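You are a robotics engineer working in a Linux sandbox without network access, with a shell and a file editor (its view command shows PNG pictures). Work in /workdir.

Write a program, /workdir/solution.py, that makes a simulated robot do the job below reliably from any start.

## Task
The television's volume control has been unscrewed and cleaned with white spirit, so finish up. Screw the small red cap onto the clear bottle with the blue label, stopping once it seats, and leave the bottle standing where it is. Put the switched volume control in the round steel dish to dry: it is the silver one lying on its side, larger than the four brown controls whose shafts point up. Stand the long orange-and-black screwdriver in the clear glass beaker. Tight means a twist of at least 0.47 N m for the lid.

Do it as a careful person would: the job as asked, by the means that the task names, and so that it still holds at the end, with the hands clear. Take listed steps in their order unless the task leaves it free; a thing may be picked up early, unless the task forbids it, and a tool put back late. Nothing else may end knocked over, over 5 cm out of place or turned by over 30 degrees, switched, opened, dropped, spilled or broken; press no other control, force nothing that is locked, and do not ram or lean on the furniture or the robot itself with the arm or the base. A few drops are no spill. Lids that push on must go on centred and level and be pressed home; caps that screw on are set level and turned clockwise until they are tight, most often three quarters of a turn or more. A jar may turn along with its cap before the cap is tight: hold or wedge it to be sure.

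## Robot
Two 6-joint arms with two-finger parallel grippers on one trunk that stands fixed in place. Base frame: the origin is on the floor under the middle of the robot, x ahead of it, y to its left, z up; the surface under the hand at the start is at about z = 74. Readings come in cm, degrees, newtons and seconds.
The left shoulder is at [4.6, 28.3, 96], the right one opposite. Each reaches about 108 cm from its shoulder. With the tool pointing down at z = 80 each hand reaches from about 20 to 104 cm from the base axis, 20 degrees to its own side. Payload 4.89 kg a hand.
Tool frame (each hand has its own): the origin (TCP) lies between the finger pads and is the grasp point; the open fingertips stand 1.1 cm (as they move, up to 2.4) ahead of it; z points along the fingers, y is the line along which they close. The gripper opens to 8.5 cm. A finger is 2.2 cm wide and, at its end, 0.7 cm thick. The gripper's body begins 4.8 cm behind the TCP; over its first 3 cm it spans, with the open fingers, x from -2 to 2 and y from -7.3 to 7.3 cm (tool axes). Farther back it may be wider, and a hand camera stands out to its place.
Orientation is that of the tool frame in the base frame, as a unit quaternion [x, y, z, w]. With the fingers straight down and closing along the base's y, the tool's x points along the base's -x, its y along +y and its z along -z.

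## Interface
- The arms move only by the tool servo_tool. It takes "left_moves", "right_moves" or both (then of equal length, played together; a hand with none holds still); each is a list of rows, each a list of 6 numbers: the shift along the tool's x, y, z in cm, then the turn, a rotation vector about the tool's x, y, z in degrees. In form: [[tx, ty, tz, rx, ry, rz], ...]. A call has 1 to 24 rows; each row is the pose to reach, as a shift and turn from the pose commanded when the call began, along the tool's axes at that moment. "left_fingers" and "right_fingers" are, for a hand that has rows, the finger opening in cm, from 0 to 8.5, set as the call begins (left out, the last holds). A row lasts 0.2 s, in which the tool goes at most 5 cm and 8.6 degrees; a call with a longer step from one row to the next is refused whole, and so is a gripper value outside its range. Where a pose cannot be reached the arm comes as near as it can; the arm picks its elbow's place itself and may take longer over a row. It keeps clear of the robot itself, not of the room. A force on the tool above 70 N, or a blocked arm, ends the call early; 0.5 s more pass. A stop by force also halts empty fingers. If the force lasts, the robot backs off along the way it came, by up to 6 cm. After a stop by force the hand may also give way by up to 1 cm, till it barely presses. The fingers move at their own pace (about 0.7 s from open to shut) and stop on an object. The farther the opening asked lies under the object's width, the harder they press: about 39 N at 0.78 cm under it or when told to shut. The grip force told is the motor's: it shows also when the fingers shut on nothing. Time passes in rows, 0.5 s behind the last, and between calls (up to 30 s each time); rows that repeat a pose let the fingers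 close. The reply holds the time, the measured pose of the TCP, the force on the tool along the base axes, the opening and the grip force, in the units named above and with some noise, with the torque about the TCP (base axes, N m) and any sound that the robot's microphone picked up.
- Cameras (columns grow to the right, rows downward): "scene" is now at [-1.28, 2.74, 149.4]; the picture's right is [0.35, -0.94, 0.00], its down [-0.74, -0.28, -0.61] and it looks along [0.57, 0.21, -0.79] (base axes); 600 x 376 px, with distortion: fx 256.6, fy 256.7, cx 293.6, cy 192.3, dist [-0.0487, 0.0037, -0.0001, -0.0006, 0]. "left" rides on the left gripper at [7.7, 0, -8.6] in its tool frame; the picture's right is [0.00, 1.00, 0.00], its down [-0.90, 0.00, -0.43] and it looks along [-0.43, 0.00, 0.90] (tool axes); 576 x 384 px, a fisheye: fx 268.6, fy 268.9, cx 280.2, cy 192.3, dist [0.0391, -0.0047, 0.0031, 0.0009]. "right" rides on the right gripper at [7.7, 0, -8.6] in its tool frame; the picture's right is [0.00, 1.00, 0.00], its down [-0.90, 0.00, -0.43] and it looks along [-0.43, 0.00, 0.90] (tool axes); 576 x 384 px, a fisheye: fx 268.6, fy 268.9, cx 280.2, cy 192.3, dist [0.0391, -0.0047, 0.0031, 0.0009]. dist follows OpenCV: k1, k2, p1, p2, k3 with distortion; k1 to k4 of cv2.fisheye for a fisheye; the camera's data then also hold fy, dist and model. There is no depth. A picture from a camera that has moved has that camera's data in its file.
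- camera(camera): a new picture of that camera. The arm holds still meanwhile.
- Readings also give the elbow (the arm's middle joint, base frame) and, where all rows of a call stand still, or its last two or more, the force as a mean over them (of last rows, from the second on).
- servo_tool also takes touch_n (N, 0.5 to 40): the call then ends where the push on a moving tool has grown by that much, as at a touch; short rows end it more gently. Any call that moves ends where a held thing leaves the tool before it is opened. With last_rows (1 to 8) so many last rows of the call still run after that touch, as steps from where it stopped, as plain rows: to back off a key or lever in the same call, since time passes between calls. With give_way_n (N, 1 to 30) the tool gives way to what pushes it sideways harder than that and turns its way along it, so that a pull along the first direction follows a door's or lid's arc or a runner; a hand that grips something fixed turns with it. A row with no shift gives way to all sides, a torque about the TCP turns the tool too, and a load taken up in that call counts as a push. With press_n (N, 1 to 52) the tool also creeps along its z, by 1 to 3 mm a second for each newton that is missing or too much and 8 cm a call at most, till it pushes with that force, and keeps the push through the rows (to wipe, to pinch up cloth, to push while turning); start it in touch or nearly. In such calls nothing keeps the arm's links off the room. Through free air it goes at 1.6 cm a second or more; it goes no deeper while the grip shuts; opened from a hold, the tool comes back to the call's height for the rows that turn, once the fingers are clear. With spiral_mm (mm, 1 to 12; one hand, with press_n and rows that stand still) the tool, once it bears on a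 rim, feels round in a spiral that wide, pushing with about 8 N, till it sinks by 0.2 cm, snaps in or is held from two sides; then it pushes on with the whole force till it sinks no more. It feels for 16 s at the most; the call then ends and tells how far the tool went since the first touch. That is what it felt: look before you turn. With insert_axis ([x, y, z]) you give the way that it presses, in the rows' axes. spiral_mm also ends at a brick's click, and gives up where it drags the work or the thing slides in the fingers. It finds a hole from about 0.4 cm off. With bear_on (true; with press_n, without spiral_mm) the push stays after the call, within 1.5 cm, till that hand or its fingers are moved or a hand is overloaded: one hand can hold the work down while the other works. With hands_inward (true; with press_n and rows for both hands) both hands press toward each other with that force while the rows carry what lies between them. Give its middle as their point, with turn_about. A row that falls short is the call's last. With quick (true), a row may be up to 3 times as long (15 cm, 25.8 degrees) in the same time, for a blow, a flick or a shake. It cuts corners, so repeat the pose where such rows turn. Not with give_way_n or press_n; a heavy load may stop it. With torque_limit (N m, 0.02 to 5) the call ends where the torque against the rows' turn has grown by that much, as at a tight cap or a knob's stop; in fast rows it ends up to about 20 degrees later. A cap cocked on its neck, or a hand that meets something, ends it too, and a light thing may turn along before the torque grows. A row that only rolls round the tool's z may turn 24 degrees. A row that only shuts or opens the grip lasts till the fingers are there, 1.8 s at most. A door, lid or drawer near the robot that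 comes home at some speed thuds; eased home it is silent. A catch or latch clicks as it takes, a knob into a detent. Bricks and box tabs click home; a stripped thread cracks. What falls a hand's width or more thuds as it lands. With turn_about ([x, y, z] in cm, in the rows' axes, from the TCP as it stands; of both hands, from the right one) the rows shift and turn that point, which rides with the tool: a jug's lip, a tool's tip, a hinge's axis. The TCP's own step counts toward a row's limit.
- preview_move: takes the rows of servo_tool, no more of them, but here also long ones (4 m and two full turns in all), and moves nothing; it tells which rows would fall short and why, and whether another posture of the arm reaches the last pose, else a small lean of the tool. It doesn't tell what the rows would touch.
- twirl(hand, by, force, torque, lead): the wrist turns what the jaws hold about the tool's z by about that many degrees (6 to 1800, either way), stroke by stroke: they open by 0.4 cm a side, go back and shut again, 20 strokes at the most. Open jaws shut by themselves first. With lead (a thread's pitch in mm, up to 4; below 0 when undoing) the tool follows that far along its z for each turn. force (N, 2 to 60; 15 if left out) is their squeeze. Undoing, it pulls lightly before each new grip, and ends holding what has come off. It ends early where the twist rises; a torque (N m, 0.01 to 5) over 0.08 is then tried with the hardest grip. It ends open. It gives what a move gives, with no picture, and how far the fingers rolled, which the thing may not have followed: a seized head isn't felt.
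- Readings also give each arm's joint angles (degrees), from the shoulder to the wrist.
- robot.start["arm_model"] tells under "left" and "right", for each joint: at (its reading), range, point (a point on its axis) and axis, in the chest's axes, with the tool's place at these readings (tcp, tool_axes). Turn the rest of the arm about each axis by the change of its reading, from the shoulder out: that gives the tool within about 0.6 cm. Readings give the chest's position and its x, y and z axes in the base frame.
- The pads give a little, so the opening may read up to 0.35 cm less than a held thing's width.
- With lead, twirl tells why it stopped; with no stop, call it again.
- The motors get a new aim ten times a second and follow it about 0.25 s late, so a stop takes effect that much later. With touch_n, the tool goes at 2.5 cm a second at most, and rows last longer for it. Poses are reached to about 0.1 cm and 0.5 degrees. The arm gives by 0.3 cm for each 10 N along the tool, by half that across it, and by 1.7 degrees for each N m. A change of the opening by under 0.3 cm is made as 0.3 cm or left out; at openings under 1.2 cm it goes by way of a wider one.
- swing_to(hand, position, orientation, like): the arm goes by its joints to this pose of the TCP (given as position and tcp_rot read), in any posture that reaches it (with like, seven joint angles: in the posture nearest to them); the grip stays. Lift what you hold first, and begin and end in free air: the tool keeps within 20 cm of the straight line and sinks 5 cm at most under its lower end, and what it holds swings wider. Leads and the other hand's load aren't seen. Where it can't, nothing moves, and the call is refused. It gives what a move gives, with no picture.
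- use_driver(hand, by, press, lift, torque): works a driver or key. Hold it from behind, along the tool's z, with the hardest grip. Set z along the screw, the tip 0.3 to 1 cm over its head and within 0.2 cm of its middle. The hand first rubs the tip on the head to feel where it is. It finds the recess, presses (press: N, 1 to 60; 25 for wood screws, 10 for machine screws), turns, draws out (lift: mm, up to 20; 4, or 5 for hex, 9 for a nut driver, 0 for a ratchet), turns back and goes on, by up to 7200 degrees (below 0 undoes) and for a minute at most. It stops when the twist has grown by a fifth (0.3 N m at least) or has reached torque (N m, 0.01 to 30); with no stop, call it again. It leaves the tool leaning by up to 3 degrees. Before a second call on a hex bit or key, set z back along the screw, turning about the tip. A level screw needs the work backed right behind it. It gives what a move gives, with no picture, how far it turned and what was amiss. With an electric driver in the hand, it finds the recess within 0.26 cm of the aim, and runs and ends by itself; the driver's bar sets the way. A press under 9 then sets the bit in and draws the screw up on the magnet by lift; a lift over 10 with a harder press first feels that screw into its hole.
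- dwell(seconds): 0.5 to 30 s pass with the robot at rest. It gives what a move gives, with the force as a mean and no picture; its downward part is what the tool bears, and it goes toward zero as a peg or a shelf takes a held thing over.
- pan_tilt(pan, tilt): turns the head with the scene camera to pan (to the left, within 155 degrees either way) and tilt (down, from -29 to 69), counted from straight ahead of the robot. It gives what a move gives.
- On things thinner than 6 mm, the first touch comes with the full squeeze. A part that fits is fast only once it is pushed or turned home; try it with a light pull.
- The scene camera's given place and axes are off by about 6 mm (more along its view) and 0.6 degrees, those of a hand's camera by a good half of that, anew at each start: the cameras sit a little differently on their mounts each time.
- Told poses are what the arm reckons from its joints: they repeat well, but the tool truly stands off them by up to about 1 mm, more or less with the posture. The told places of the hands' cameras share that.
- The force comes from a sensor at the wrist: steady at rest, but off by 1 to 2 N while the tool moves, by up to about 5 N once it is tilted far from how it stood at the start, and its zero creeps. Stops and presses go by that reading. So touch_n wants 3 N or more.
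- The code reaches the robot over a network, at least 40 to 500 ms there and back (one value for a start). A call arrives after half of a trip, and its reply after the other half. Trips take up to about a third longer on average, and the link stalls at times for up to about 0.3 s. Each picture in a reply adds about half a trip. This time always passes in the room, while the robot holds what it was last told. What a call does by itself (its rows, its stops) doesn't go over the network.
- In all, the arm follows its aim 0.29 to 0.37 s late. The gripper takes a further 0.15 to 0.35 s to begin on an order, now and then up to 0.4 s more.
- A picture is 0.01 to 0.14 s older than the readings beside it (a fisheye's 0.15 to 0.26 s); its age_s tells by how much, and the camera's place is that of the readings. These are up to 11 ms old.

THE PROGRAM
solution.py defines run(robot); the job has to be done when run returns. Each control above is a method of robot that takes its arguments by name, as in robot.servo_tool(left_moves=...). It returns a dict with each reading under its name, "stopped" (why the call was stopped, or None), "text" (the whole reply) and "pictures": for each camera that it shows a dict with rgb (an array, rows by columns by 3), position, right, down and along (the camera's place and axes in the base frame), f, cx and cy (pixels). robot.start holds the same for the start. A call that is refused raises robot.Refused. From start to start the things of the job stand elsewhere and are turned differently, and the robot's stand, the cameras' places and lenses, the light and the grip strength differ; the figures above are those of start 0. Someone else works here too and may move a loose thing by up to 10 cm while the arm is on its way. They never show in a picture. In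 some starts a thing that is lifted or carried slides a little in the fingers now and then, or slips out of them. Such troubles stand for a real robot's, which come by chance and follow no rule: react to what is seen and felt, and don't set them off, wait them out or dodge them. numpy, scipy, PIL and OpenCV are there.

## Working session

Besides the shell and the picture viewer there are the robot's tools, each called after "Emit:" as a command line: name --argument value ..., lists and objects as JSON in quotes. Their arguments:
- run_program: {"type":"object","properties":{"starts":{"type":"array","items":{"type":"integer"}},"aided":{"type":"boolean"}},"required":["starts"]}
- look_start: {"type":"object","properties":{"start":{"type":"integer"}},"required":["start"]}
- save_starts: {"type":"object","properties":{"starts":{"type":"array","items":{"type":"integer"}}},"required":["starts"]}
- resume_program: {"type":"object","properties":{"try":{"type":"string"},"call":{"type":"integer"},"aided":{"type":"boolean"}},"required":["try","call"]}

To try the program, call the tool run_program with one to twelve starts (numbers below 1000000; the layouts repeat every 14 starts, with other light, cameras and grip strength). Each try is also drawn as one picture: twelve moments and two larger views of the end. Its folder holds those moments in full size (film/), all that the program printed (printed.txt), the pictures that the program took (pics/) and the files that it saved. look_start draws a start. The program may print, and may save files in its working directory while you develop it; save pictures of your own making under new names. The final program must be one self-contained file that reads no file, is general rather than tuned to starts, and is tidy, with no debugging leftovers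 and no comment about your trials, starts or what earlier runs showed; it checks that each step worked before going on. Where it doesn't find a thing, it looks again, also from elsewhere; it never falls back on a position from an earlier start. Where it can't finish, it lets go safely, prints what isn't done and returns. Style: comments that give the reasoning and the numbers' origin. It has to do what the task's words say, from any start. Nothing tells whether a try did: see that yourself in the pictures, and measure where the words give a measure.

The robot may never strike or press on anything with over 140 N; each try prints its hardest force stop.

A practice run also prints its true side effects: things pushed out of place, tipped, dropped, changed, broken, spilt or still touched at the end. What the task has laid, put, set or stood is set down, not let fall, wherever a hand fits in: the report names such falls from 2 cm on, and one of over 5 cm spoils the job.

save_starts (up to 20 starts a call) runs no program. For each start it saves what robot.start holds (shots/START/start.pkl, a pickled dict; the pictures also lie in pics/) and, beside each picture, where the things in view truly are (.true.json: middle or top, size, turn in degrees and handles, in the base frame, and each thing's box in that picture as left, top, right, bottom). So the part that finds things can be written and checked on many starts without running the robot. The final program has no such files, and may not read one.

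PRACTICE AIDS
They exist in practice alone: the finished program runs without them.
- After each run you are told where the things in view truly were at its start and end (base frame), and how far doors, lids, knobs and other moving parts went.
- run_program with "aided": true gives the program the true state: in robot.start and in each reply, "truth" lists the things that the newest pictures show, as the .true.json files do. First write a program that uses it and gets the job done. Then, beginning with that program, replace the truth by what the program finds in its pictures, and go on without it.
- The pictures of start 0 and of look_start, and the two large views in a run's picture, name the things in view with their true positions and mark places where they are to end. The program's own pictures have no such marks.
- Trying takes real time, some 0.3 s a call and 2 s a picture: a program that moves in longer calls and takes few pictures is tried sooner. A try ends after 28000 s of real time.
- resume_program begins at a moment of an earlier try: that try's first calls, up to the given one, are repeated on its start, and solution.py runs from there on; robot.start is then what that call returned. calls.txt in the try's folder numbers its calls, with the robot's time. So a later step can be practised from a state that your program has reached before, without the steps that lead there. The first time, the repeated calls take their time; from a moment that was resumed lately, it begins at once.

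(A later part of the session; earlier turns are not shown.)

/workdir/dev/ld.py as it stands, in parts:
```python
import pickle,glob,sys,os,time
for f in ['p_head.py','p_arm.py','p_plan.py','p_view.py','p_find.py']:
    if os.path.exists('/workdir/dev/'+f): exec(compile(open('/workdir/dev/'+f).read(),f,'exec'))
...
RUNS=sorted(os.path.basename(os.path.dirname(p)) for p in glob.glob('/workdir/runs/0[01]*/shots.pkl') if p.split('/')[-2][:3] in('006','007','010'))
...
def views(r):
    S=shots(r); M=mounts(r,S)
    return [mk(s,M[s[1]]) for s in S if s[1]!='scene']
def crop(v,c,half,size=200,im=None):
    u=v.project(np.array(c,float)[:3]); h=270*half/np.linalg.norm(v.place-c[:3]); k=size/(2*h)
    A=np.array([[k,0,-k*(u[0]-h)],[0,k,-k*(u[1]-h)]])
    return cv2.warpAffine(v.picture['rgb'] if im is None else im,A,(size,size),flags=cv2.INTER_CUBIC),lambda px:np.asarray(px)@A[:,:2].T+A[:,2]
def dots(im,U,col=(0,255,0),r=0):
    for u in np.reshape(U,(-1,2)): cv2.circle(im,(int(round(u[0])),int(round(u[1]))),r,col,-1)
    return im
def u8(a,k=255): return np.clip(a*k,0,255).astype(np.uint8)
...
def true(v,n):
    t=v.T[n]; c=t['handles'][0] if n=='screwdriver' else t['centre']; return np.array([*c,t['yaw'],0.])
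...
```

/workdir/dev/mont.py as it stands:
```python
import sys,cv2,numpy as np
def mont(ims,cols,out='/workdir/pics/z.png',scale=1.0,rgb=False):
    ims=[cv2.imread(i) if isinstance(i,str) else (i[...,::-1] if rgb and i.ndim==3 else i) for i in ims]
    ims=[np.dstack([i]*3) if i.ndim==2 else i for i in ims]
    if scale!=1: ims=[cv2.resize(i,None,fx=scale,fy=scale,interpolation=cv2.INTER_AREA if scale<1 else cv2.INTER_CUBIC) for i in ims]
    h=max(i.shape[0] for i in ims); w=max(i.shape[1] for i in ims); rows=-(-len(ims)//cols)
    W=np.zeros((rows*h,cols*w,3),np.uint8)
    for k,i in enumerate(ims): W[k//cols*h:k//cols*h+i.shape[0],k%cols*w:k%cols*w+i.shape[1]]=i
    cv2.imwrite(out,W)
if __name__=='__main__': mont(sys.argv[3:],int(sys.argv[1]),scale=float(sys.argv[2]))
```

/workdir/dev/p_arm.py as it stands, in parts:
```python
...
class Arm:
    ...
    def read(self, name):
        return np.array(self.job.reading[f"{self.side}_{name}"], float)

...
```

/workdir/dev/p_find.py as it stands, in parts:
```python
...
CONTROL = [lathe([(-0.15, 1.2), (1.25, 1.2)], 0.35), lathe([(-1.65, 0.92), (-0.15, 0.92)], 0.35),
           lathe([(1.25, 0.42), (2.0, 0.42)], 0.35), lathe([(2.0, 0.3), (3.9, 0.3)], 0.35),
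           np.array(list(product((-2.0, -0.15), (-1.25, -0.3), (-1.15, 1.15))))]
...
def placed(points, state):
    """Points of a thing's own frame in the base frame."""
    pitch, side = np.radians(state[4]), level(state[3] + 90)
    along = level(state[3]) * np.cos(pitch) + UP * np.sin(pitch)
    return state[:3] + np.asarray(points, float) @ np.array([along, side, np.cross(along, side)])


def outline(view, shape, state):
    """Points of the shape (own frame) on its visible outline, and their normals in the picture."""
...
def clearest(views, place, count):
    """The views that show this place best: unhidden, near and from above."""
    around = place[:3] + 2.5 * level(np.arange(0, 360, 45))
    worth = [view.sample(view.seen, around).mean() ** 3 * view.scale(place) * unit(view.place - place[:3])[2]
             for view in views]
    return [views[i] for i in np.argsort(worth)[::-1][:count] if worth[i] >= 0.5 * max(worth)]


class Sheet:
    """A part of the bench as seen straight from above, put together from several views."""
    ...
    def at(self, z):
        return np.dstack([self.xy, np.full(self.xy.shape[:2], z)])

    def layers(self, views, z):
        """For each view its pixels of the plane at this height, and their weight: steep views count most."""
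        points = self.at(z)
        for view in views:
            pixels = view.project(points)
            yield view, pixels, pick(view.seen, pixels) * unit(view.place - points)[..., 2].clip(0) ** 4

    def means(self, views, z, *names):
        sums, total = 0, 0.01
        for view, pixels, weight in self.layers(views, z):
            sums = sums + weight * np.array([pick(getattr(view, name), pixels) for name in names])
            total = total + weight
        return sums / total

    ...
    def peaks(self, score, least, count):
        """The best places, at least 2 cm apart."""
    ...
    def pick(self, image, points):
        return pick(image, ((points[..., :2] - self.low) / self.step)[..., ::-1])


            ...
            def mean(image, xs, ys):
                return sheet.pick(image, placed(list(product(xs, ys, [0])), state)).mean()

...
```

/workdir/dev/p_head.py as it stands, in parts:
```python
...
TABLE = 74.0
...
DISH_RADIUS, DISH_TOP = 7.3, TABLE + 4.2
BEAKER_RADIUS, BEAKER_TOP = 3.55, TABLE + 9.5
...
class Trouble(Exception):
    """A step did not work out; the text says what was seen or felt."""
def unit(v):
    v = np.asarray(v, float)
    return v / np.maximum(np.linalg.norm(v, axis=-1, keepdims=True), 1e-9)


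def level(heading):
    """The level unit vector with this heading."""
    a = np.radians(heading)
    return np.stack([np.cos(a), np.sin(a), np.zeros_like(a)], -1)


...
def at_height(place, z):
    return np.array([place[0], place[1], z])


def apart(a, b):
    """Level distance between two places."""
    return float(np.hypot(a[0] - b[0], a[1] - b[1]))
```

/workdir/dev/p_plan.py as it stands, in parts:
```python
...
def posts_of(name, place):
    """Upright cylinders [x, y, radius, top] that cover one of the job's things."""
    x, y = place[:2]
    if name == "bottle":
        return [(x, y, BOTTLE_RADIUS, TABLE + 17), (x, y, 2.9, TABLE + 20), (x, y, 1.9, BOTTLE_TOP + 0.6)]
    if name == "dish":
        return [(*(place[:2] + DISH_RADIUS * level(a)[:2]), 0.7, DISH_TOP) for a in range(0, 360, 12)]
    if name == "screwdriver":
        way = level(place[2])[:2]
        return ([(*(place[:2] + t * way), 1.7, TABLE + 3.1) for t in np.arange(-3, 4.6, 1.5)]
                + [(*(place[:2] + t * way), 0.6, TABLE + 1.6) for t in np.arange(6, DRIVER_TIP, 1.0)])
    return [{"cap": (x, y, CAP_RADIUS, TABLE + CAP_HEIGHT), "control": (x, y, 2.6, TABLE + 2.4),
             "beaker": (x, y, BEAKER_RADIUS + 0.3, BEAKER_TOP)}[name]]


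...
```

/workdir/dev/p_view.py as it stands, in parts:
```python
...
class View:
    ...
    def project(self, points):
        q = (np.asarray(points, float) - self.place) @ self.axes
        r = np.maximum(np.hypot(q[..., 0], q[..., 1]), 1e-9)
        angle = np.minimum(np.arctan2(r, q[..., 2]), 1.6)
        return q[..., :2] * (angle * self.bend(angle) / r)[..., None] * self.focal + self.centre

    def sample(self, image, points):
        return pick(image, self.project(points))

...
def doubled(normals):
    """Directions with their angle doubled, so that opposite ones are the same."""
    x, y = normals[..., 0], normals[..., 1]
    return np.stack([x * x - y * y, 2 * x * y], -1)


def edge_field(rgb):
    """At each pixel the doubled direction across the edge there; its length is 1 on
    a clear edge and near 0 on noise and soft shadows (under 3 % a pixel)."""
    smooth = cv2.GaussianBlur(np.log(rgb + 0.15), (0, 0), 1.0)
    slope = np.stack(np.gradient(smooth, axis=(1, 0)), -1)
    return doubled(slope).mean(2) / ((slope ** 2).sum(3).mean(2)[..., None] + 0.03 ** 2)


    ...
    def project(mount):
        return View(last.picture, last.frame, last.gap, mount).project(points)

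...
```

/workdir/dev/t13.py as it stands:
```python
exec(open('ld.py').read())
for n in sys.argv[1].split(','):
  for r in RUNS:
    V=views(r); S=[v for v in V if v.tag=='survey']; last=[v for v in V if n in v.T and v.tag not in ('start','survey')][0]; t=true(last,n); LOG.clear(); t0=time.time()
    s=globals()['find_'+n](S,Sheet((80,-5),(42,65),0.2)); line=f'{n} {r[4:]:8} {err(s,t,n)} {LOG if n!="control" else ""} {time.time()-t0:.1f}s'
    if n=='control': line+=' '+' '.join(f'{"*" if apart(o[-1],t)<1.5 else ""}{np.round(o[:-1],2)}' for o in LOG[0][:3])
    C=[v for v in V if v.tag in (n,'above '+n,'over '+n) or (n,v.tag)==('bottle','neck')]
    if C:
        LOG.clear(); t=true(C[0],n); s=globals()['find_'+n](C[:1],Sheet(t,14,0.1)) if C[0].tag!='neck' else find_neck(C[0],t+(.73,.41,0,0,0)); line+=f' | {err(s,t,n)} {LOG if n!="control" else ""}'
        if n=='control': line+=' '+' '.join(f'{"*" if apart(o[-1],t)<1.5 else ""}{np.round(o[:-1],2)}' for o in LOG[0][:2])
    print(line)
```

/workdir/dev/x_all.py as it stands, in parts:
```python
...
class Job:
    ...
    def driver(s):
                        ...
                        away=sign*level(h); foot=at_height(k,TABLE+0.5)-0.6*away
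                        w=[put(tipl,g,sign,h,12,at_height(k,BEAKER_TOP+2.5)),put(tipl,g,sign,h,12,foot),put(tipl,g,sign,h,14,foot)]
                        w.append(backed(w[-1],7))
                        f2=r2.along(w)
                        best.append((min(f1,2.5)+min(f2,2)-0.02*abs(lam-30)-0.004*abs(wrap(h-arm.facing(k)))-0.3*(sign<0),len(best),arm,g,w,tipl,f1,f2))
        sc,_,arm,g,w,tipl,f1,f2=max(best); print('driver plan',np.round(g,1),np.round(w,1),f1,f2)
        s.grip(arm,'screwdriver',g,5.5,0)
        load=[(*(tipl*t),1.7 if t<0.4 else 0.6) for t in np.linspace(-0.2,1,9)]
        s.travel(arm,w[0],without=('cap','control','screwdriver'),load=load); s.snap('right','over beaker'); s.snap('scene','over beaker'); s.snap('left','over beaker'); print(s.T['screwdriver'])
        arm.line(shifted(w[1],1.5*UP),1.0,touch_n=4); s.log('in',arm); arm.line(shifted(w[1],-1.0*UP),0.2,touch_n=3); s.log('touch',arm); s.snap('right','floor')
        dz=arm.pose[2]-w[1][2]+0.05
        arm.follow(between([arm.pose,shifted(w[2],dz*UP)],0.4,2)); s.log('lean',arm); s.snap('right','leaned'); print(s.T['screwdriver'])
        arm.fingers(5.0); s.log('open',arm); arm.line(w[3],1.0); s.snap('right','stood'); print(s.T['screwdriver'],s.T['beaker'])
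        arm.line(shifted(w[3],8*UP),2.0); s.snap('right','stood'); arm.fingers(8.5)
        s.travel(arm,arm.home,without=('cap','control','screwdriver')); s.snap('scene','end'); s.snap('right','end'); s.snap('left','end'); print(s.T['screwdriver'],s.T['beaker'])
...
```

View /workdir/pics/z.png

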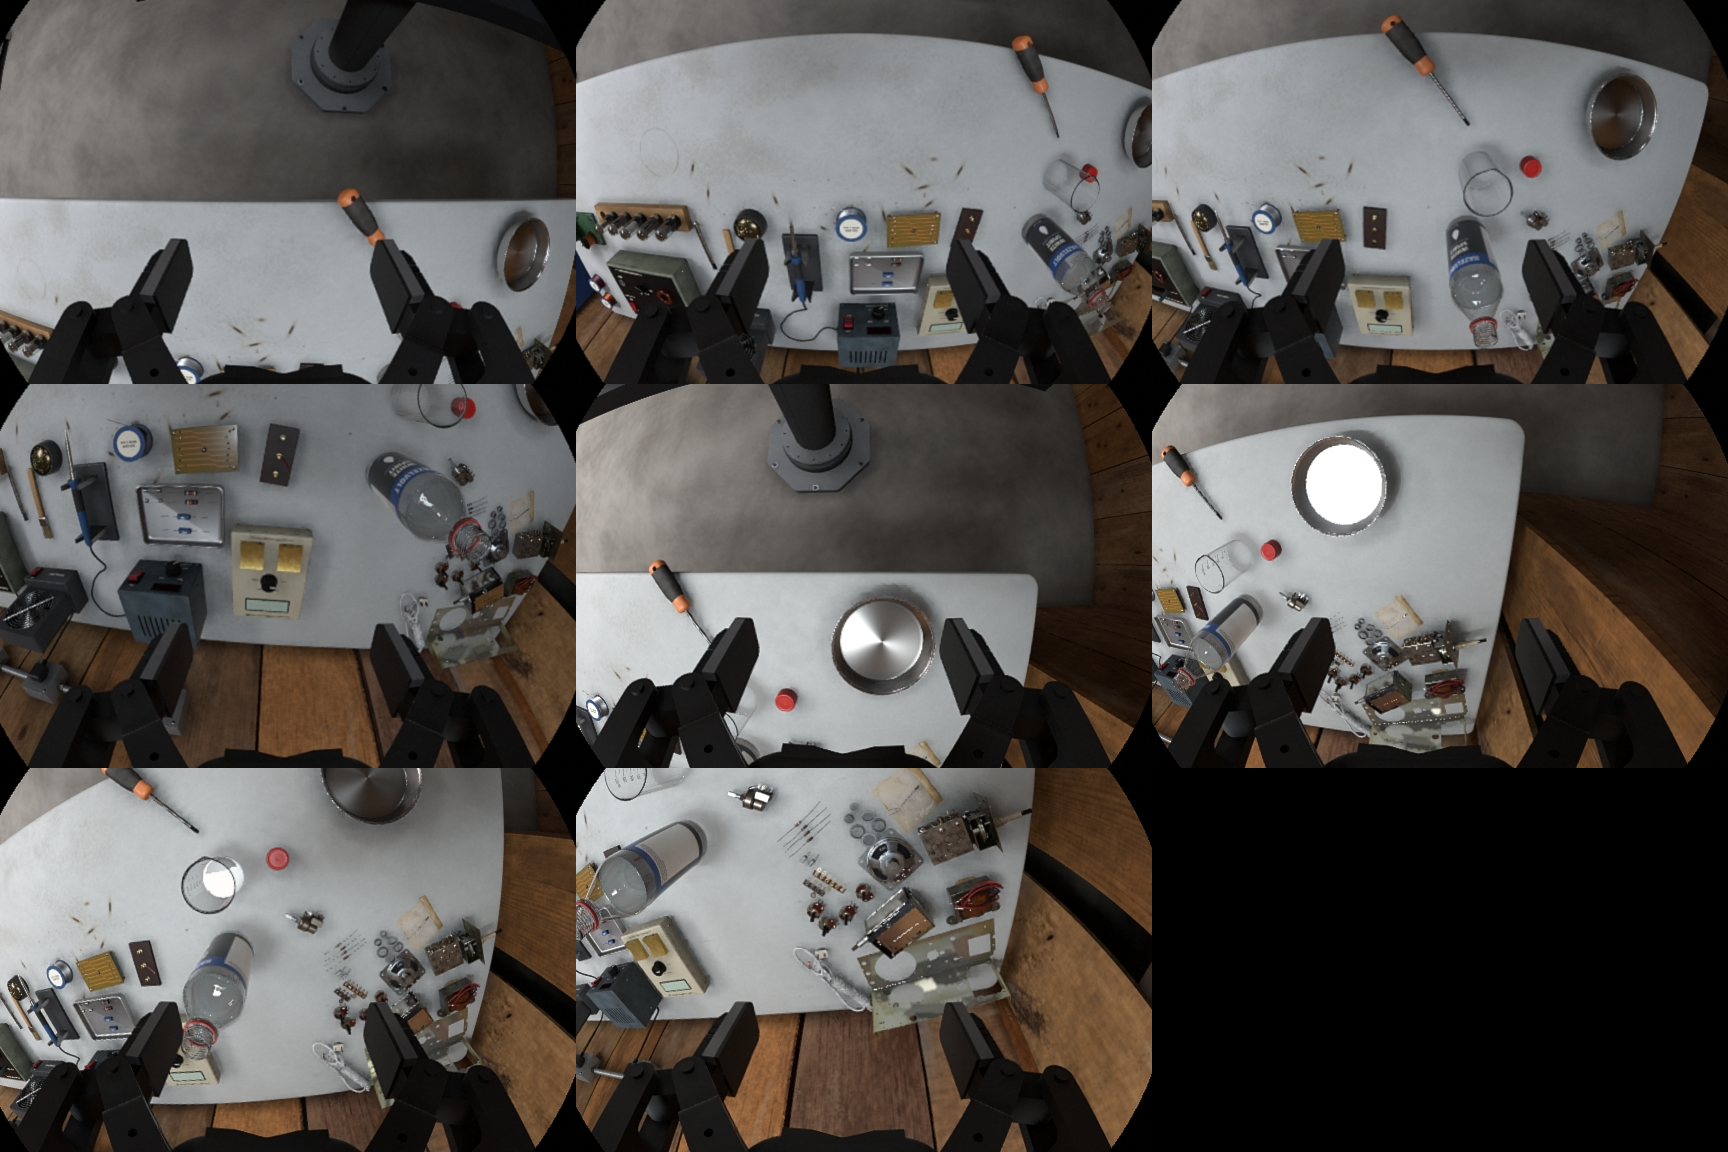

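```bash
cd /workdir/dev; cat > t16.py <<'E'
exec(open('ld.py').read())
ims=[]
for r in RUNS[5:]:
    V=views(r); S=[v for v in V if v.tag=='survey']
    sh=Sheet((85,-5),(50,70),0.5); t0=time.time()
    bare,light=sh.means(S,TABLE,'bare','light')
    m=ndimage.binary_opening(bare>0.6,iterations=2); lab,n=ndimage.label(m); big=lab==np.bincount(lab[m]).argmax()
    P=sh.xy[big].astype(np.float32); rect=cv2.minAreaRect(P)
    # front edge slope
    xs=[(y,P[np.abs(P[:,1]-y)<0.3][:,0].min()) for y in (-30,-10,10,30)]
    ys=[(x,P[np.abs(P[:,0]-x)<0.3][:,1].max()) for x in (60,70)]
    print(r,np.round(P.min(0),1),np.round(P.max(0),1),[float(a[1]) for a in xs],[float(a[1]) for a in ys],round(time.time()-t0,1))
    im=u8(np.dstack([light*0.6,light*0.6+0.3*big,light*0.6+0.3*(bare>0.6)]))
    ims.append(im[::-1,::-1].copy())
mont(ims,4,rgb=True,scale=1.4)
E
python t16.py
```

```text
010_start14 [ 49.5 -75. ] [124.   47.5] [49.5, 50.0, 50.0, 50.0] [47.5, 47.0] 0.5
010_start15 [ 49.5 -75. ] [124.5  52.5] [49.5, 50.0, 50.0, 65.0] [52.5, 52.0] 0.5
010_start17 [ 44.5 -75. ] [119.  42.] [44.5, 45.0, 45.0, 45.0] [42.0, 41.5] 0.6
010_start20 [ 49.5 -75. ] [124.   47.5] [49.5, 50.0, 50.0, 66.0] [47.0, 46.5] 0.6
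010_start21 [ 49.5 -75. ] [124.5  42.5] [49.5, 49.5, 50.0, 50.0] [42.0, 24.0] 0.6
010_start23 [ 49.5 -75. ] [124.   47.5] [50.0, 50.0, 50.0, 65.0] [47.5, 47.0] 0.5
010_start24 [ 54.5 -75. ] [128.5  47.5] [55.0, 55.0, 55.0, 54.5] [47.5, 47.0] 0.6
010_start25 [ 54.5 -75. ] [128.5  47.5] [54.5, 55.0, 54.5, 54.5] [47.5, 47.0] 0.6
010_start26 [ 49.5 -75. ] [123.5  47. ] [50.0, 50.0, 50.0, 49.5] [29.0, 47.0] 0.5
010_start27 [ 54.5 -75. ] [129.   47.5] [55.0, 55.0, 55.0, 55.0] [47.5, 47.0] 0.5
010_start30 [ 50. -75.] [124.   52.5] [50.0, 50.0, 54.5, 51.0] [52.5, 52.0] 0.5
010_start32 [ 49.5 -75. ] [123.5  42. ] [50.0, 49.5, 49.5, 69.0] [18.5, 42.0] 0.5
```

View /workdir/pics/z.png

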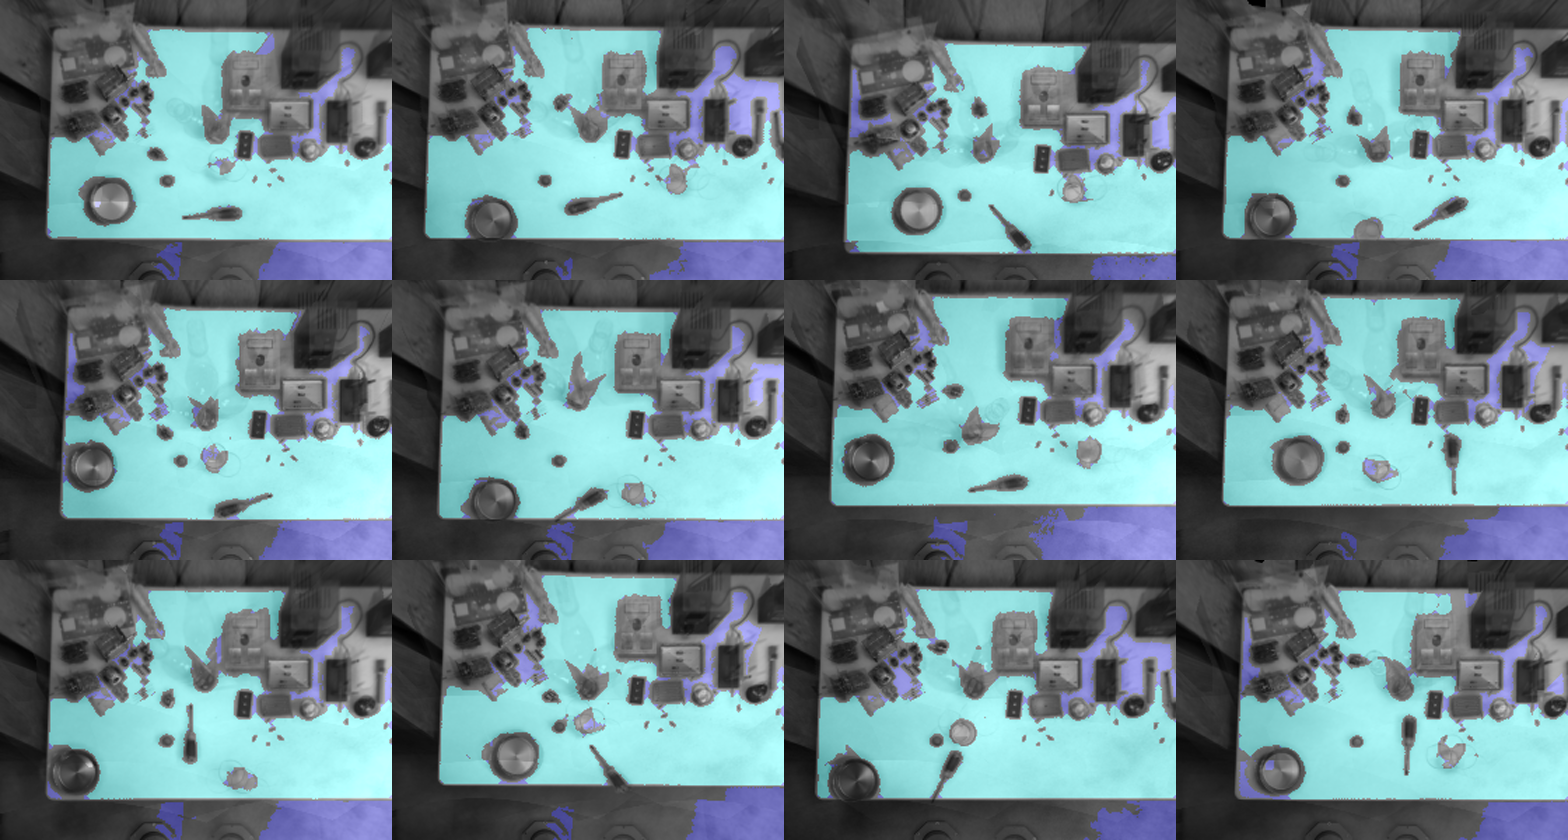

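```bash
cd /workdir/dev; cat > p_bench.py <<'E'


class Bench:
    """The bench's edges, the walls beside it and the heights of the clutter on it."""

    def __init__(self, views, places):
        self.sheet = sheet = Sheet((85, -5), (50, 70), 0.5)
        bare, light = sheet.means(views, TABLE, "bare", "light")
        top = (bare > 0.6) & (light > 0.7)
        xs, ys = sheet.xy[top.sum(1) > 80, 0, 0], sheet.xy[0, top.sum(0) > 12, 1]
        if not len(xs) or not len(ys):
            raise Trouble("the bench is not in view")
        self.front, self.left = xs.min(), ys.max()
        # A spot is empty at some height if any picture shows bare bench through it.
        levels = np.arange(0, 14.1, 0.5)
        empty = np.array([np.max([view.sample(view.bare, sheet.at(TABLE + z)) for view in views], axis=0) > 0.5
                          for z in levels])
        height = np.where(empty.any(0), levels[empty.argmax(0)], levels[-1])
        taken = (height > 0) & self.holds(sheet.xy, 1.0)
        for name, place in places.items():
            for x, y, radius, _ in posts_of(name, place):
                taken &= np.linalg.norm(sheet.xy - (x, y), axis=-1) > radius + 0.7
        # Small parts lie flat: nothing is taken to be higher than it is wide.
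        self.height = np.minimum(height, ndimage.maximum_filter(ndimage.distance_transform_edt(taken), 5)) * taken
        self.free = ndimage.distance_transform_edt(np.arange(0, 22, 0.5) >= self.height[..., None], 0.5)

    def holds(self, points, margin=0.0):
        return (points[..., 0] > self.front + margin) & (points[..., 1] < self.left - margin)
E
cat > t16.py <<'E'
exec(open('ld.py').read()); exec(open('p_bench.py').read())
ims=[]
for r in RUNS[5:]:
    V=views(r); S=[v for v in V if v.tag=='survey']; t0=time.time()
    T=S[-1].T; places={n:np.array([*true(S[-1],n)[:2],true(S[-1],n)[3]]) for n in ('cap','bottle','control','dish','screwdriver','beaker') if n in T}
    b=Bench(S,places)
    print(r,b.front,b.left,round(time.time()-t0,1))
    im=cv2.applyColorMap(u8(b.height,18),cv2.COLORMAP_TURBO)[...,::-1].copy()
    for n,p in places.items(): cv2.circle(im,tuple(int(a) for a in ((p[:2]-b.sheet.low)/0.5)[::-1]),3,(255,255,255),1)
    ims.append(im[::-1,::-1].copy())
mont(ims,4,rgb=True,scale=1.4)
E
python t16.py
```

```text
010_start14 49.5 47.0 2.1
010_start15 49.5 51.5 2.0
010_start17 44.5 42.0 2.0
010_start20 35.0 47.0 1.9
010_start21 35.0 42.0 1.7
010_start23 35.0 47.5 1.9
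010_start24 35.0 47.5 2.2
010_start25 54.5 47.5 1.6
010_start26 47.5 46.5 1.8
010_start27 54.5 47.0 2.1
010_start30 50.0 52.0 2.0
010_start32 49.5 42.0 2.2
```

View /workdir/pics/z.png

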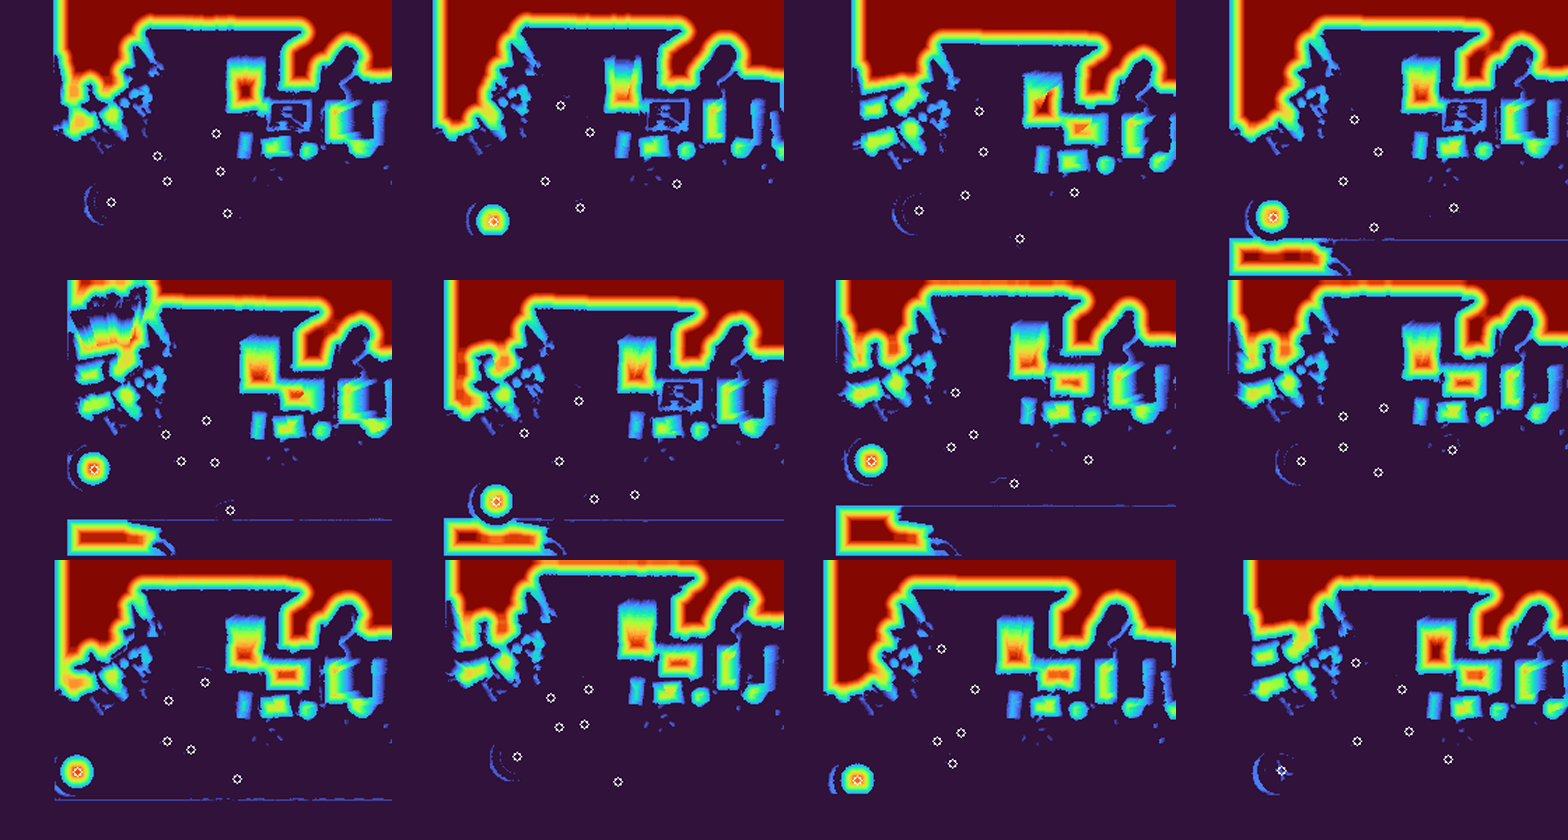

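```bash
cd /workdir/dev; cat > p_bench.py <<'E'


class Bench:
    """The bench's edges, the walls beside it and the heights of the clutter on it."""

    def __init__(self, views):
        self.sheet = sheet = Sheet((85, -5), (50, 70), 0.5)
        # The edges are where the light top meets the dark floor.
        light, = sheet.means(views, TABLE, "light")
        xs, ys = sheet.xy[:, 0, 0], sheet.xy[0, :, 1]
        rise = ndimage.gaussian_filter1d(light[:, np.abs(ys) < 30].mean(1), 1.5, order=1)
        self.front = xs[np.argmax(rise * (xs < 70))]
        rise = ndimage.gaussian_filter1d(np.median(light[np.abs(xs - self.front - 15) < 14], axis=0), 1.5, order=1)
        self.left = ys[(rise < -0.06) & (ys > 20)].max(initial=35)
        # A spot is empty at some height if any picture shows bare bench through it.
        levels = np.arange(0, 14.1, 0.5)
        empty = np.array([np.max([view.sample(view.bare, sheet.at(TABLE + z)) for view in views], axis=0) > 0.5
                          for z in levels])
        self.height = np.where(empty.any(0), levels[empty.argmax(0)], levels[-1]) * self.holds(sheet.xy, 1.5)
        self.free = None

    def holds(self, points, margin=0.0):
        return (points[..., 0] > self.front + margin) & (points[..., 1] < self.left - margin)

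    def leave_out(self, places):
        """Takes the job's things out of the clutter: they may be moved, and are tracked one by one."""
        taken = self.height > 0
        for name, state in places.items():
            posts = [(*state[:2], DISH_RADIUS + 1.5, 0)] if name == "dish" else posts_of(name, state)
            for x, y, radius, _ in posts:
                taken &= np.linalg.norm(self.sheet.xy - (x, y), axis=-1) > radius + 0.7
        # Small parts lie flat: nothing is taken to be higher than it is wide.
        self.height = np.minimum(self.height, ndimage.maximum_filter(ndimage.distance_transform_edt(taken), 5)) * taken
        self.free = ndimage.distance_transform_edt(np.arange(0, 22, 0.5) >= self.height[..., None], 0.5)
E
sed -i 's/way = level(place\[2\])\[:2\]/way = level(place[3])[:2]/' p_plan.py
sed -i "s/'p_find.py'\]/'p_find.py','p_bench.py']/" ld.py
cat > t16.py <<'E'
exec(open('ld.py').read())
for r in RUNS:
    V=views(r); S=[v for v in V if v.tag=='survey']; t0=time.time()
    b=Bench(S); sh=Sheet((80,-5),(42,65),0.2); t=true([v for v in V if 'beaker' in v.T and v.tag not in ('start','survey')][0],'beaker')
    out=[]
    def rim(views,sheet,radius,top,feat):
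        field, total = 0, 0.01
        for view, pixels, weight in sheet.layers(views, top):
            weight = cv2.erode(weight, np.ones((5, 5)))
            field, total = field + weight[..., None] * feat(view,pixels), total + weight
        spots = sheet.spots(radius + 0.6)
        ring = np.exp(-0.5 * ((np.linalg.norm(spots, axis=-1) - radius) / 0.16) ** 2)
        kernel = doubled(unit(spots)) * (ring / ring.sum())[..., None]
        votes = sum(cv2.filter2D(field[..., i] / total, -1, kernel[..., i]) for i in (0, 1))
        return votes / np.maximum(cv2.filter2D(1 - 0.01 / total, -1, ring / ring.sum()), 0.5)*b.holds(sheet.xy,1)
    def f1(view,pixels): return edge_field(pick(view.rgb,pixels))
    def f2(view,pixels):
        L=np.log(pick(view.rgb,pixels).mean(2)+0.15); s=0.16/step
        xx,yy,xy=[ndimage.gaussian_filter(L,s,order=o)*s*s for o in ((0,2),(2,0),(1,1))]
        d=np.stack([xx-yy,2*xy],-1); n=np.linalg.norm(d,axis=-1,keepdims=True)
        return d/np.hypot(n,0.02)*((xx+yy)>0)[...,None]
    C=[v for v in V if v.tag in ('beaker','over beaker') and v.cam=='right'][:1]
    for vs,sheet in ((S,sh),(C,Sheet(true(C[0],'beaker'),14,0.1))):
      step=sheet.step
      if vs is C: t=true(C[0],'beaker')
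      for f in (f1,f2):
        sc=rim(vs,sheet,BEAKER_RADIUS,BEAKER_TOP,f); P=sheet.peaks(sc,0,4)
        tr=[p for p in P if apart(p,t)<1]; fa=[p for p in P if apart(p,t)>=1]
        out.append(f'{float(sheet.pick(sc,tr[0])) if tr else 0:.2f} ({apart(tr[0],t) if tr else 9:.2f}) / {float(sheet.pick(sc,fa[0])):.2f}')
    print(r,b.front,b.left,' | '.join(out))
E
python t16.py
```

```text
006_start2 49.0 53.5 0.65 (0.36) / 0.37 | 0.48 (0.30) / 0.32 | 0.74 (0.32) / 0.25 | 0.45 (0.32) / 0.19
007_start0 49.0 48.5 0.64 (0.20) / 0.46 | 0.40 (0.45) / 0.38 | 0.76 (0.22) / 0.27 | 0.42 (0.41) / 0.23
007_start4 49.0 43.5 0.66 (0.14) / 0.70 | 0.46 (0.32) / 0.43 | 0.74 (0.22) / 0.32 | 0.44 (0.20) / 0.19
007_start5 49.0 48.5 0.54 (0.20) / 0.50 | 0.43 (0.20) / 0.37 | 0.75 (0.22) / 0.32 | 0.47 (0.10) / 0.24
007_start8 44.0 48.5 0.72 (0.22) / 0.49 | 0.41 (0.22) / 0.31 | 0.74 (0.10) / 0.18 | 0.44 (0.41) / 0.16
010_start14 49.0 48.5 0.58 (0.28) / 0.46 | 0.38 (0.28) / 0.30 | 0.69 (0.20) / 0.34 | 0.43 (0.32) / 0.27
010_start15 49.0 53.5 0.57 (0.40) / 0.47 | 0.50 (0.20) / 0.27 | 0.71 (0.14) / 0.38 | 0.48 (0.20) / 0.33
010_start17 44.0 43.5 0.60 (0.28) / 0.38 | 0.42 (0.45) / 0.28 | 0.64 (0.41) / 0.36 | 0.39 (0.40) / 0.27
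010_start20 49.0 48.5 0.61 (0.20) / 0.46 | 0.49 (0.20) / 0.28 | 0.73 (0.20) / 0.20 | 0.48 (0.22) / 0.17
010_start21 49.0 43.5 0.66 (0.28) / 0.46 | 0.48 (0.40) / 0.24 | 0.74 (0.32) / 0.32 | 0.44 (0.32) / 0.20
010_start23 49.0 48.5 0.65 (0.00) / 0.48 | 0.45 (0.20) / 0.29 | 0.73 (0.22) / 0.21 | 0.47 (0.30) / 0.17
010_start24 54.0 48.5 0.61 (0.20) / 0.36 | 0.50 (0.20) / 0.27 | 0.67 (0.10) / 0.40 | 0.43 (0.00) / 0.36
010_start25 54.0 48.5 0.65 (0.36) / 0.39 | 0.42 (0.22) / 0.29 | 0.69 (0.32) / 0.28 | 0.42 (0.22) / 0.15
010_start26 49.0 48.5 0.65 (0.10) / 0.47 | 0.46 (0.22) / 0.28 | 0.70 (0.14) / 0.29 | 0.45 (0.20) / 0.22
010_start27 54.0 48.5 0.65 (0.45) / 0.39 | 0.50 (0.20) / 0.30 | 0.74 (0.14) / 0.25 | 0.47 (0.10) / 0.23
010_start30 49.0 53.5 0.71 (0.14) / 0.46 | 0.39 (0.32) / 0.26 | 0.67 (0.36) / 0.26 | 0.44 (0.41) / 0.22
010_start32 49.0 44.0 0.62 (0.14) / 0.44 | 0.44 (0.32) / 0.30 | 0.74 (0.22) / 0.36 | 0.47 (0.30) / 0.30
```

```bash
cd /workdir/dev; cat > t17.py <<'E'
exec(open('ld.py').read())
res={}
ims=[]
for r in RUNS[5:]:
    V=views(r); S=[v for v in V if v.tag=='survey']
    C=[v for v in V if v.tag in ('beaker',)][:1]; t=true(C[0],'beaker'); sheet=Sheet(t,6,0.1)
    im,f=crop(C[0],at_height(t,81),8,260); ims.append(dots(im,f(C[0].project(at_height(t,BEAKER_TOP)+3.55*level(np.arange(0,360,20))))))
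    for top in (83.1,83.3,83.5):
      for nm,vs in (('S',S),('C',C)):
        field, total = 0, 0.01
        for view, pixels, weight in sheet.layers(vs, top):
            weight = cv2.erode(weight, np.ones((5, 5)))
            field, total = field + weight[..., None] * edge_field(pick(view.rgb,pixels)), total + weight
        for radius in (3.3,3.45,3.6):
            spots = sheet.spots(radius + 0.6)
            ring = np.exp(-0.5 * ((np.linalg.norm(spots, axis=-1) - radius) / 0.16) ** 2)
            kernel = doubled(unit(spots)) * (ring / ring.sum())[..., None]
            votes = sum(cv2.filter2D(field[..., i] / total, -1, kernel[..., i]) for i in (0, 1))
            p=sheet.peaks(votes,0,1)[0]; res.setdefault((nm,top,radius),[]).append([votes.max(),*(p-t[:2]),apart(p,t)])
for k in sorted(res): print(k,np.mean(res[k],0),np.max(res[k],0)[3].round(2))
mont(ims,6,rgb=True)
E
python t17.py
```

```text
('C', 83.1, 3.3) [ 0.7  -0.15 -0.04  0.22] 0.41
('C', 83.1, 3.45) [ 0.73 -0.03 -0.06  0.18] 0.41
('C', 83.1, 3.6) [ 0.71 -0.05 -0.04  0.17] 0.32
('C', 83.3, 3.3) [ 0.71 -0.19 -0.04  0.27] 0.51
('C', 83.3, 3.45) [ 0.73 -0.11 -0.07  0.21] 0.51
('C', 83.3, 3.6) [ 0.68 -0.11 -0.05  0.19] 0.41
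('C', 83.5, 3.3) [ 0.71 -0.24 -0.04  0.31] 0.51
('C', 83.5, 3.45) [ 0.73 -0.16 -0.07  0.24] 0.51
('C', 83.5, 3.6) [ 0.65 -0.19 -0.06  0.24] 0.41
('S', 83.1, 3.3) [ 0.62 -0.13 -0.09  0.23] 0.36
('S', 83.1, 3.45) [ 0.64 -0.05 -0.07  0.18] 0.32
('S', 83.1, 3.6) [ 0.61 -0.12 -0.08  0.24] 0.32
('S', 83.3, 3.3) [ 0.63 -0.18 -0.05  0.24] 0.41
('S', 83.3, 3.45) [ 0.65 -0.08 -0.07  0.2 ] 0.32
('S', 83.3, 3.6) [ 0.62 -0.13 -0.08  0.22] 0.32
('S', 83.5, 3.3) [ 0.62 -0.21 -0.03  0.29] 0.51
('S', 83.5, 3.45) [ 0.65 -0.12 -0.07  0.21] 0.32
('S', 83.5, 3.6) [ 0.6  -0.16 -0.07  0.22] 0.32
```

View /workdir/pics/z.png

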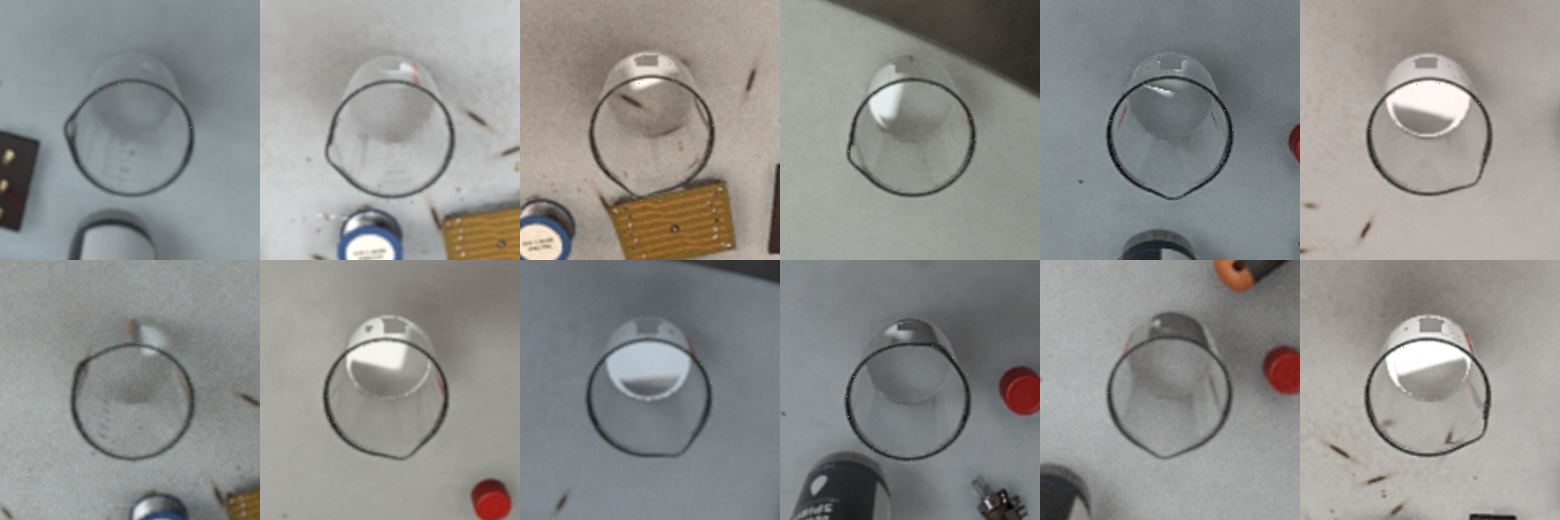

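```bash
cd /workdir/dev; python t13.py control 2>&1 | cut -c1-250
```

```text
control start2   -41.99 -3.91 -105.1  8.3s [0.49 0.55 0.55 0.38] [0.39 0.4  0.42 0.53] [0.36 0.37 0.54 0.4 ] | -0.43  0.05  -1.1  *[0.46 0.53 0.86 0.51] [0.38 0.51 0.   0.  ]
control start0    0.18  0.00   0.8  11.1s *[0.44 0.56 0.89 0.42] [0.39 0.37 0.47 0.42] [0.36 0.38 0.24 0.27] |  0.19  0.01   0.6  *[0.41 0.59 0.95 0.43] [0.26 0.48 0.   0.  ]
control start4   -0.10 -0.16   2.0  5.6s *[0.5  0.72 0.85 0.45] [0.3  0.45 0.24 0.33] [0.3  0.36 0.69 0.43] | -0.01 -0.02   1.1  *[0.53 0.73 0.92 0.43] [0.33 0.4  0.   0.  ]
control start5   -0.08  0.11   5.2  5.8s *[0.44 0.66 0.91 0.5 ] [0.41 0.54 0.   0.29] [0.35 0.7  0.   0.45] | 12.39  2.55 -105.4  [0.35 0.47 0.48 0.18] *[0.32 0.47 0.93 0.38]
control start8   -3.21 -72.63   3.8  8.9s [0.48 0.46 0.29 0.38] *[0.38 0.62 0.86 0.53] [0.36 0.7  0.27 0.3 ] | -5.69 12.23 -42.2  [0.56 0.79 0.04 0.18] *[0.39 0.49 0.95 0.49]
control start14  16.11 -78.87 -82.7  6.8s [0.46 0.44 0.32 0.46] *[0.34 0.59 0.88 0.49] [0.32 0.45 0.51 0.29] |  0.16 -0.14   0.6  *[0.62 0.67 0.96 0.42] [0.31 0.33 0.61 0.16]
control start15   0.31 -0.06   1.2  7.4s *[0.55 0.76 0.72 0.35] [0.45 0.41 0.57 0.46] [0.37 0.33 0.5  0.39] |  0.20  0.17   0.5  *[0.62 0.58 0.91 0.54] [0.47 0.6  0.33 0.29]
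control start17  -0.20  0.07   1.8  6.4s *[0.56 0.82 0.75 0.47] [0.45 0.41 0.54 0.39] [0.33 0.59 0.   0.  ] | -0.06  1.04   0.9  *[0.47 0.59 0.81 0.51] [0.38 0.57 0.   0.  ]
control start20  -0.11 -0.00  -0.4  5.3s *[0.44 0.71 0.79 0.46] [0.42 0.45 0.23 0.42] [0.28 0.36 0.49 0.32] | -0.08  0.43   0.6  *[0.32 0.47 0.95 0.41] [0.3  0.45 0.47 0.25]
control start21  -0.13 -0.01   0.9  6.3s *[0.39 0.53 0.86 0.5 ] [0.35 0.43 0.57 0.39] [0.35 0.53 0.33 0.37] | -0.02  0.22  -0.2  *[0.58 0.57 0.97 0.36] [0.31 0.62 0.51 0.15]
control start23  15.23 -87.20 158.0  6.0s [0.43 0.4  0.32 0.39] *[0.4  0.71 0.84 0.42] [0.33 0.43 0.53 0.38] | -0.06  0.36   0.3  *[0.5  0.57 0.94 0.27] [0.46 0.56 0.32 0.25]
control start24  -0.55  0.25   2.7  5.6s *[0.49 0.69 0.76 0.4 ] [0.44 0.4  0.21 0.43] [0.4  0.41 0.5  0.43] | -0.40  0.21  -0.1  *[0.46 0.5  0.92 0.44] [0.36 0.55 0.41 0.34]
control start25  -12.93 -38.97  34.6  6.3s [0.39 0.31 0.44 0.39] *[0.38 0.58 0.89 0.4 ] [0.37 0.44 0.3  0.41] |  0.01 -0.00  -1.1  *[0.59 0.58 0.97 0.32] [0.48 0.   0.   0.  ]
control start26  11.32 -74.11 178.7  6.4s [0.47 0.43 0.25 0.44] [0.35 0.34 0.55 0.37] [0.32 0.34 0.52 0.41] | 10.51  8.61  78.7  [0.76 1.   0.5  0.54] *[0.6  0.61 0.97 0.3 ]
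control start27  15.02 -77.89 -77.6  6.2s [0.4  0.4  0.26 0.46] *[0.4  0.48 0.83 0.44] [0.33 0.57 0.22 0.3 ] |  0.11 -0.31   0.2  *[0.61 0.61 0.96 0.39] [0.29 0.36 0.   0.  ]
control start30  -0.38  0.32   1.9  7.0s *[0.48 0.62 0.76 0.43] [0.45 0.38 0.61 0.4 ] [0.34 0.57 0.1  0.23] | -14.61 -8.79 -116.2  [0.66 0.64 0.   0.  ] *[0.44 0.54 0.83 0.39]
control start32  -0.16  0.15  -2.4  6.3s *[0.51 0.7  0.8  0.46] [0.36 0.35 0.52 0.41] [0.33 0.4  0.58 0.37] | -0.05  0.07   0.6  *[0.47 0.67 0.9  0.43] [0.36 0.45 0.64 0.13]
```

```bash
cd /workdir/dev; cat > t18.py <<'E'
exec(open('ld.py').read())
ims=[]
for r in ('010_start26','006_start2','010_start30','007_start5'):
    V=views(r); S=[v for v in V if v.tag=='survey']; C=[v for v in V if v.tag=='control'][0]; t=true(C,'control')
    sh=Sheet(t,14,0.1); bare,light,red=sh.means(S,75.2,'bare','light','red')
    ims+= [cv2.resize(u8(light,200)[::-1,::-1],(240,240)),cv2.resize(u8(bare)[::-1,::-1],(240,240))]
    for v in clearest(S,t,2)+[C]:
        im,f=crop(v,t,6,240); p,_=outline(v,CONTROL,t); ims.append(dots(im,f(v.project(placed(p,t)))))
    while len(ims)%5: ims.append(ims[-1]*0)
    print(r,t,S[-1].T['control']['centre'])
mont(ims,5,rgb=True)
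E
python t18.py
```

```text
010_start26 [ 84.7   4.5  75.2 -27.    0. ] [84.7, 4.5, 75.2]
006_start2 [103.2   8.8  75.2  82.    0. ] [103.2, 8.8, 75.2]
010_start30 [103.2   8.8  75.2  82.    0. ] [103.2, 8.8, 75.2]
007_start5 [84.8 -0.8 75.2 95.   0. ] [84.8, -0.8, 75.2]
```

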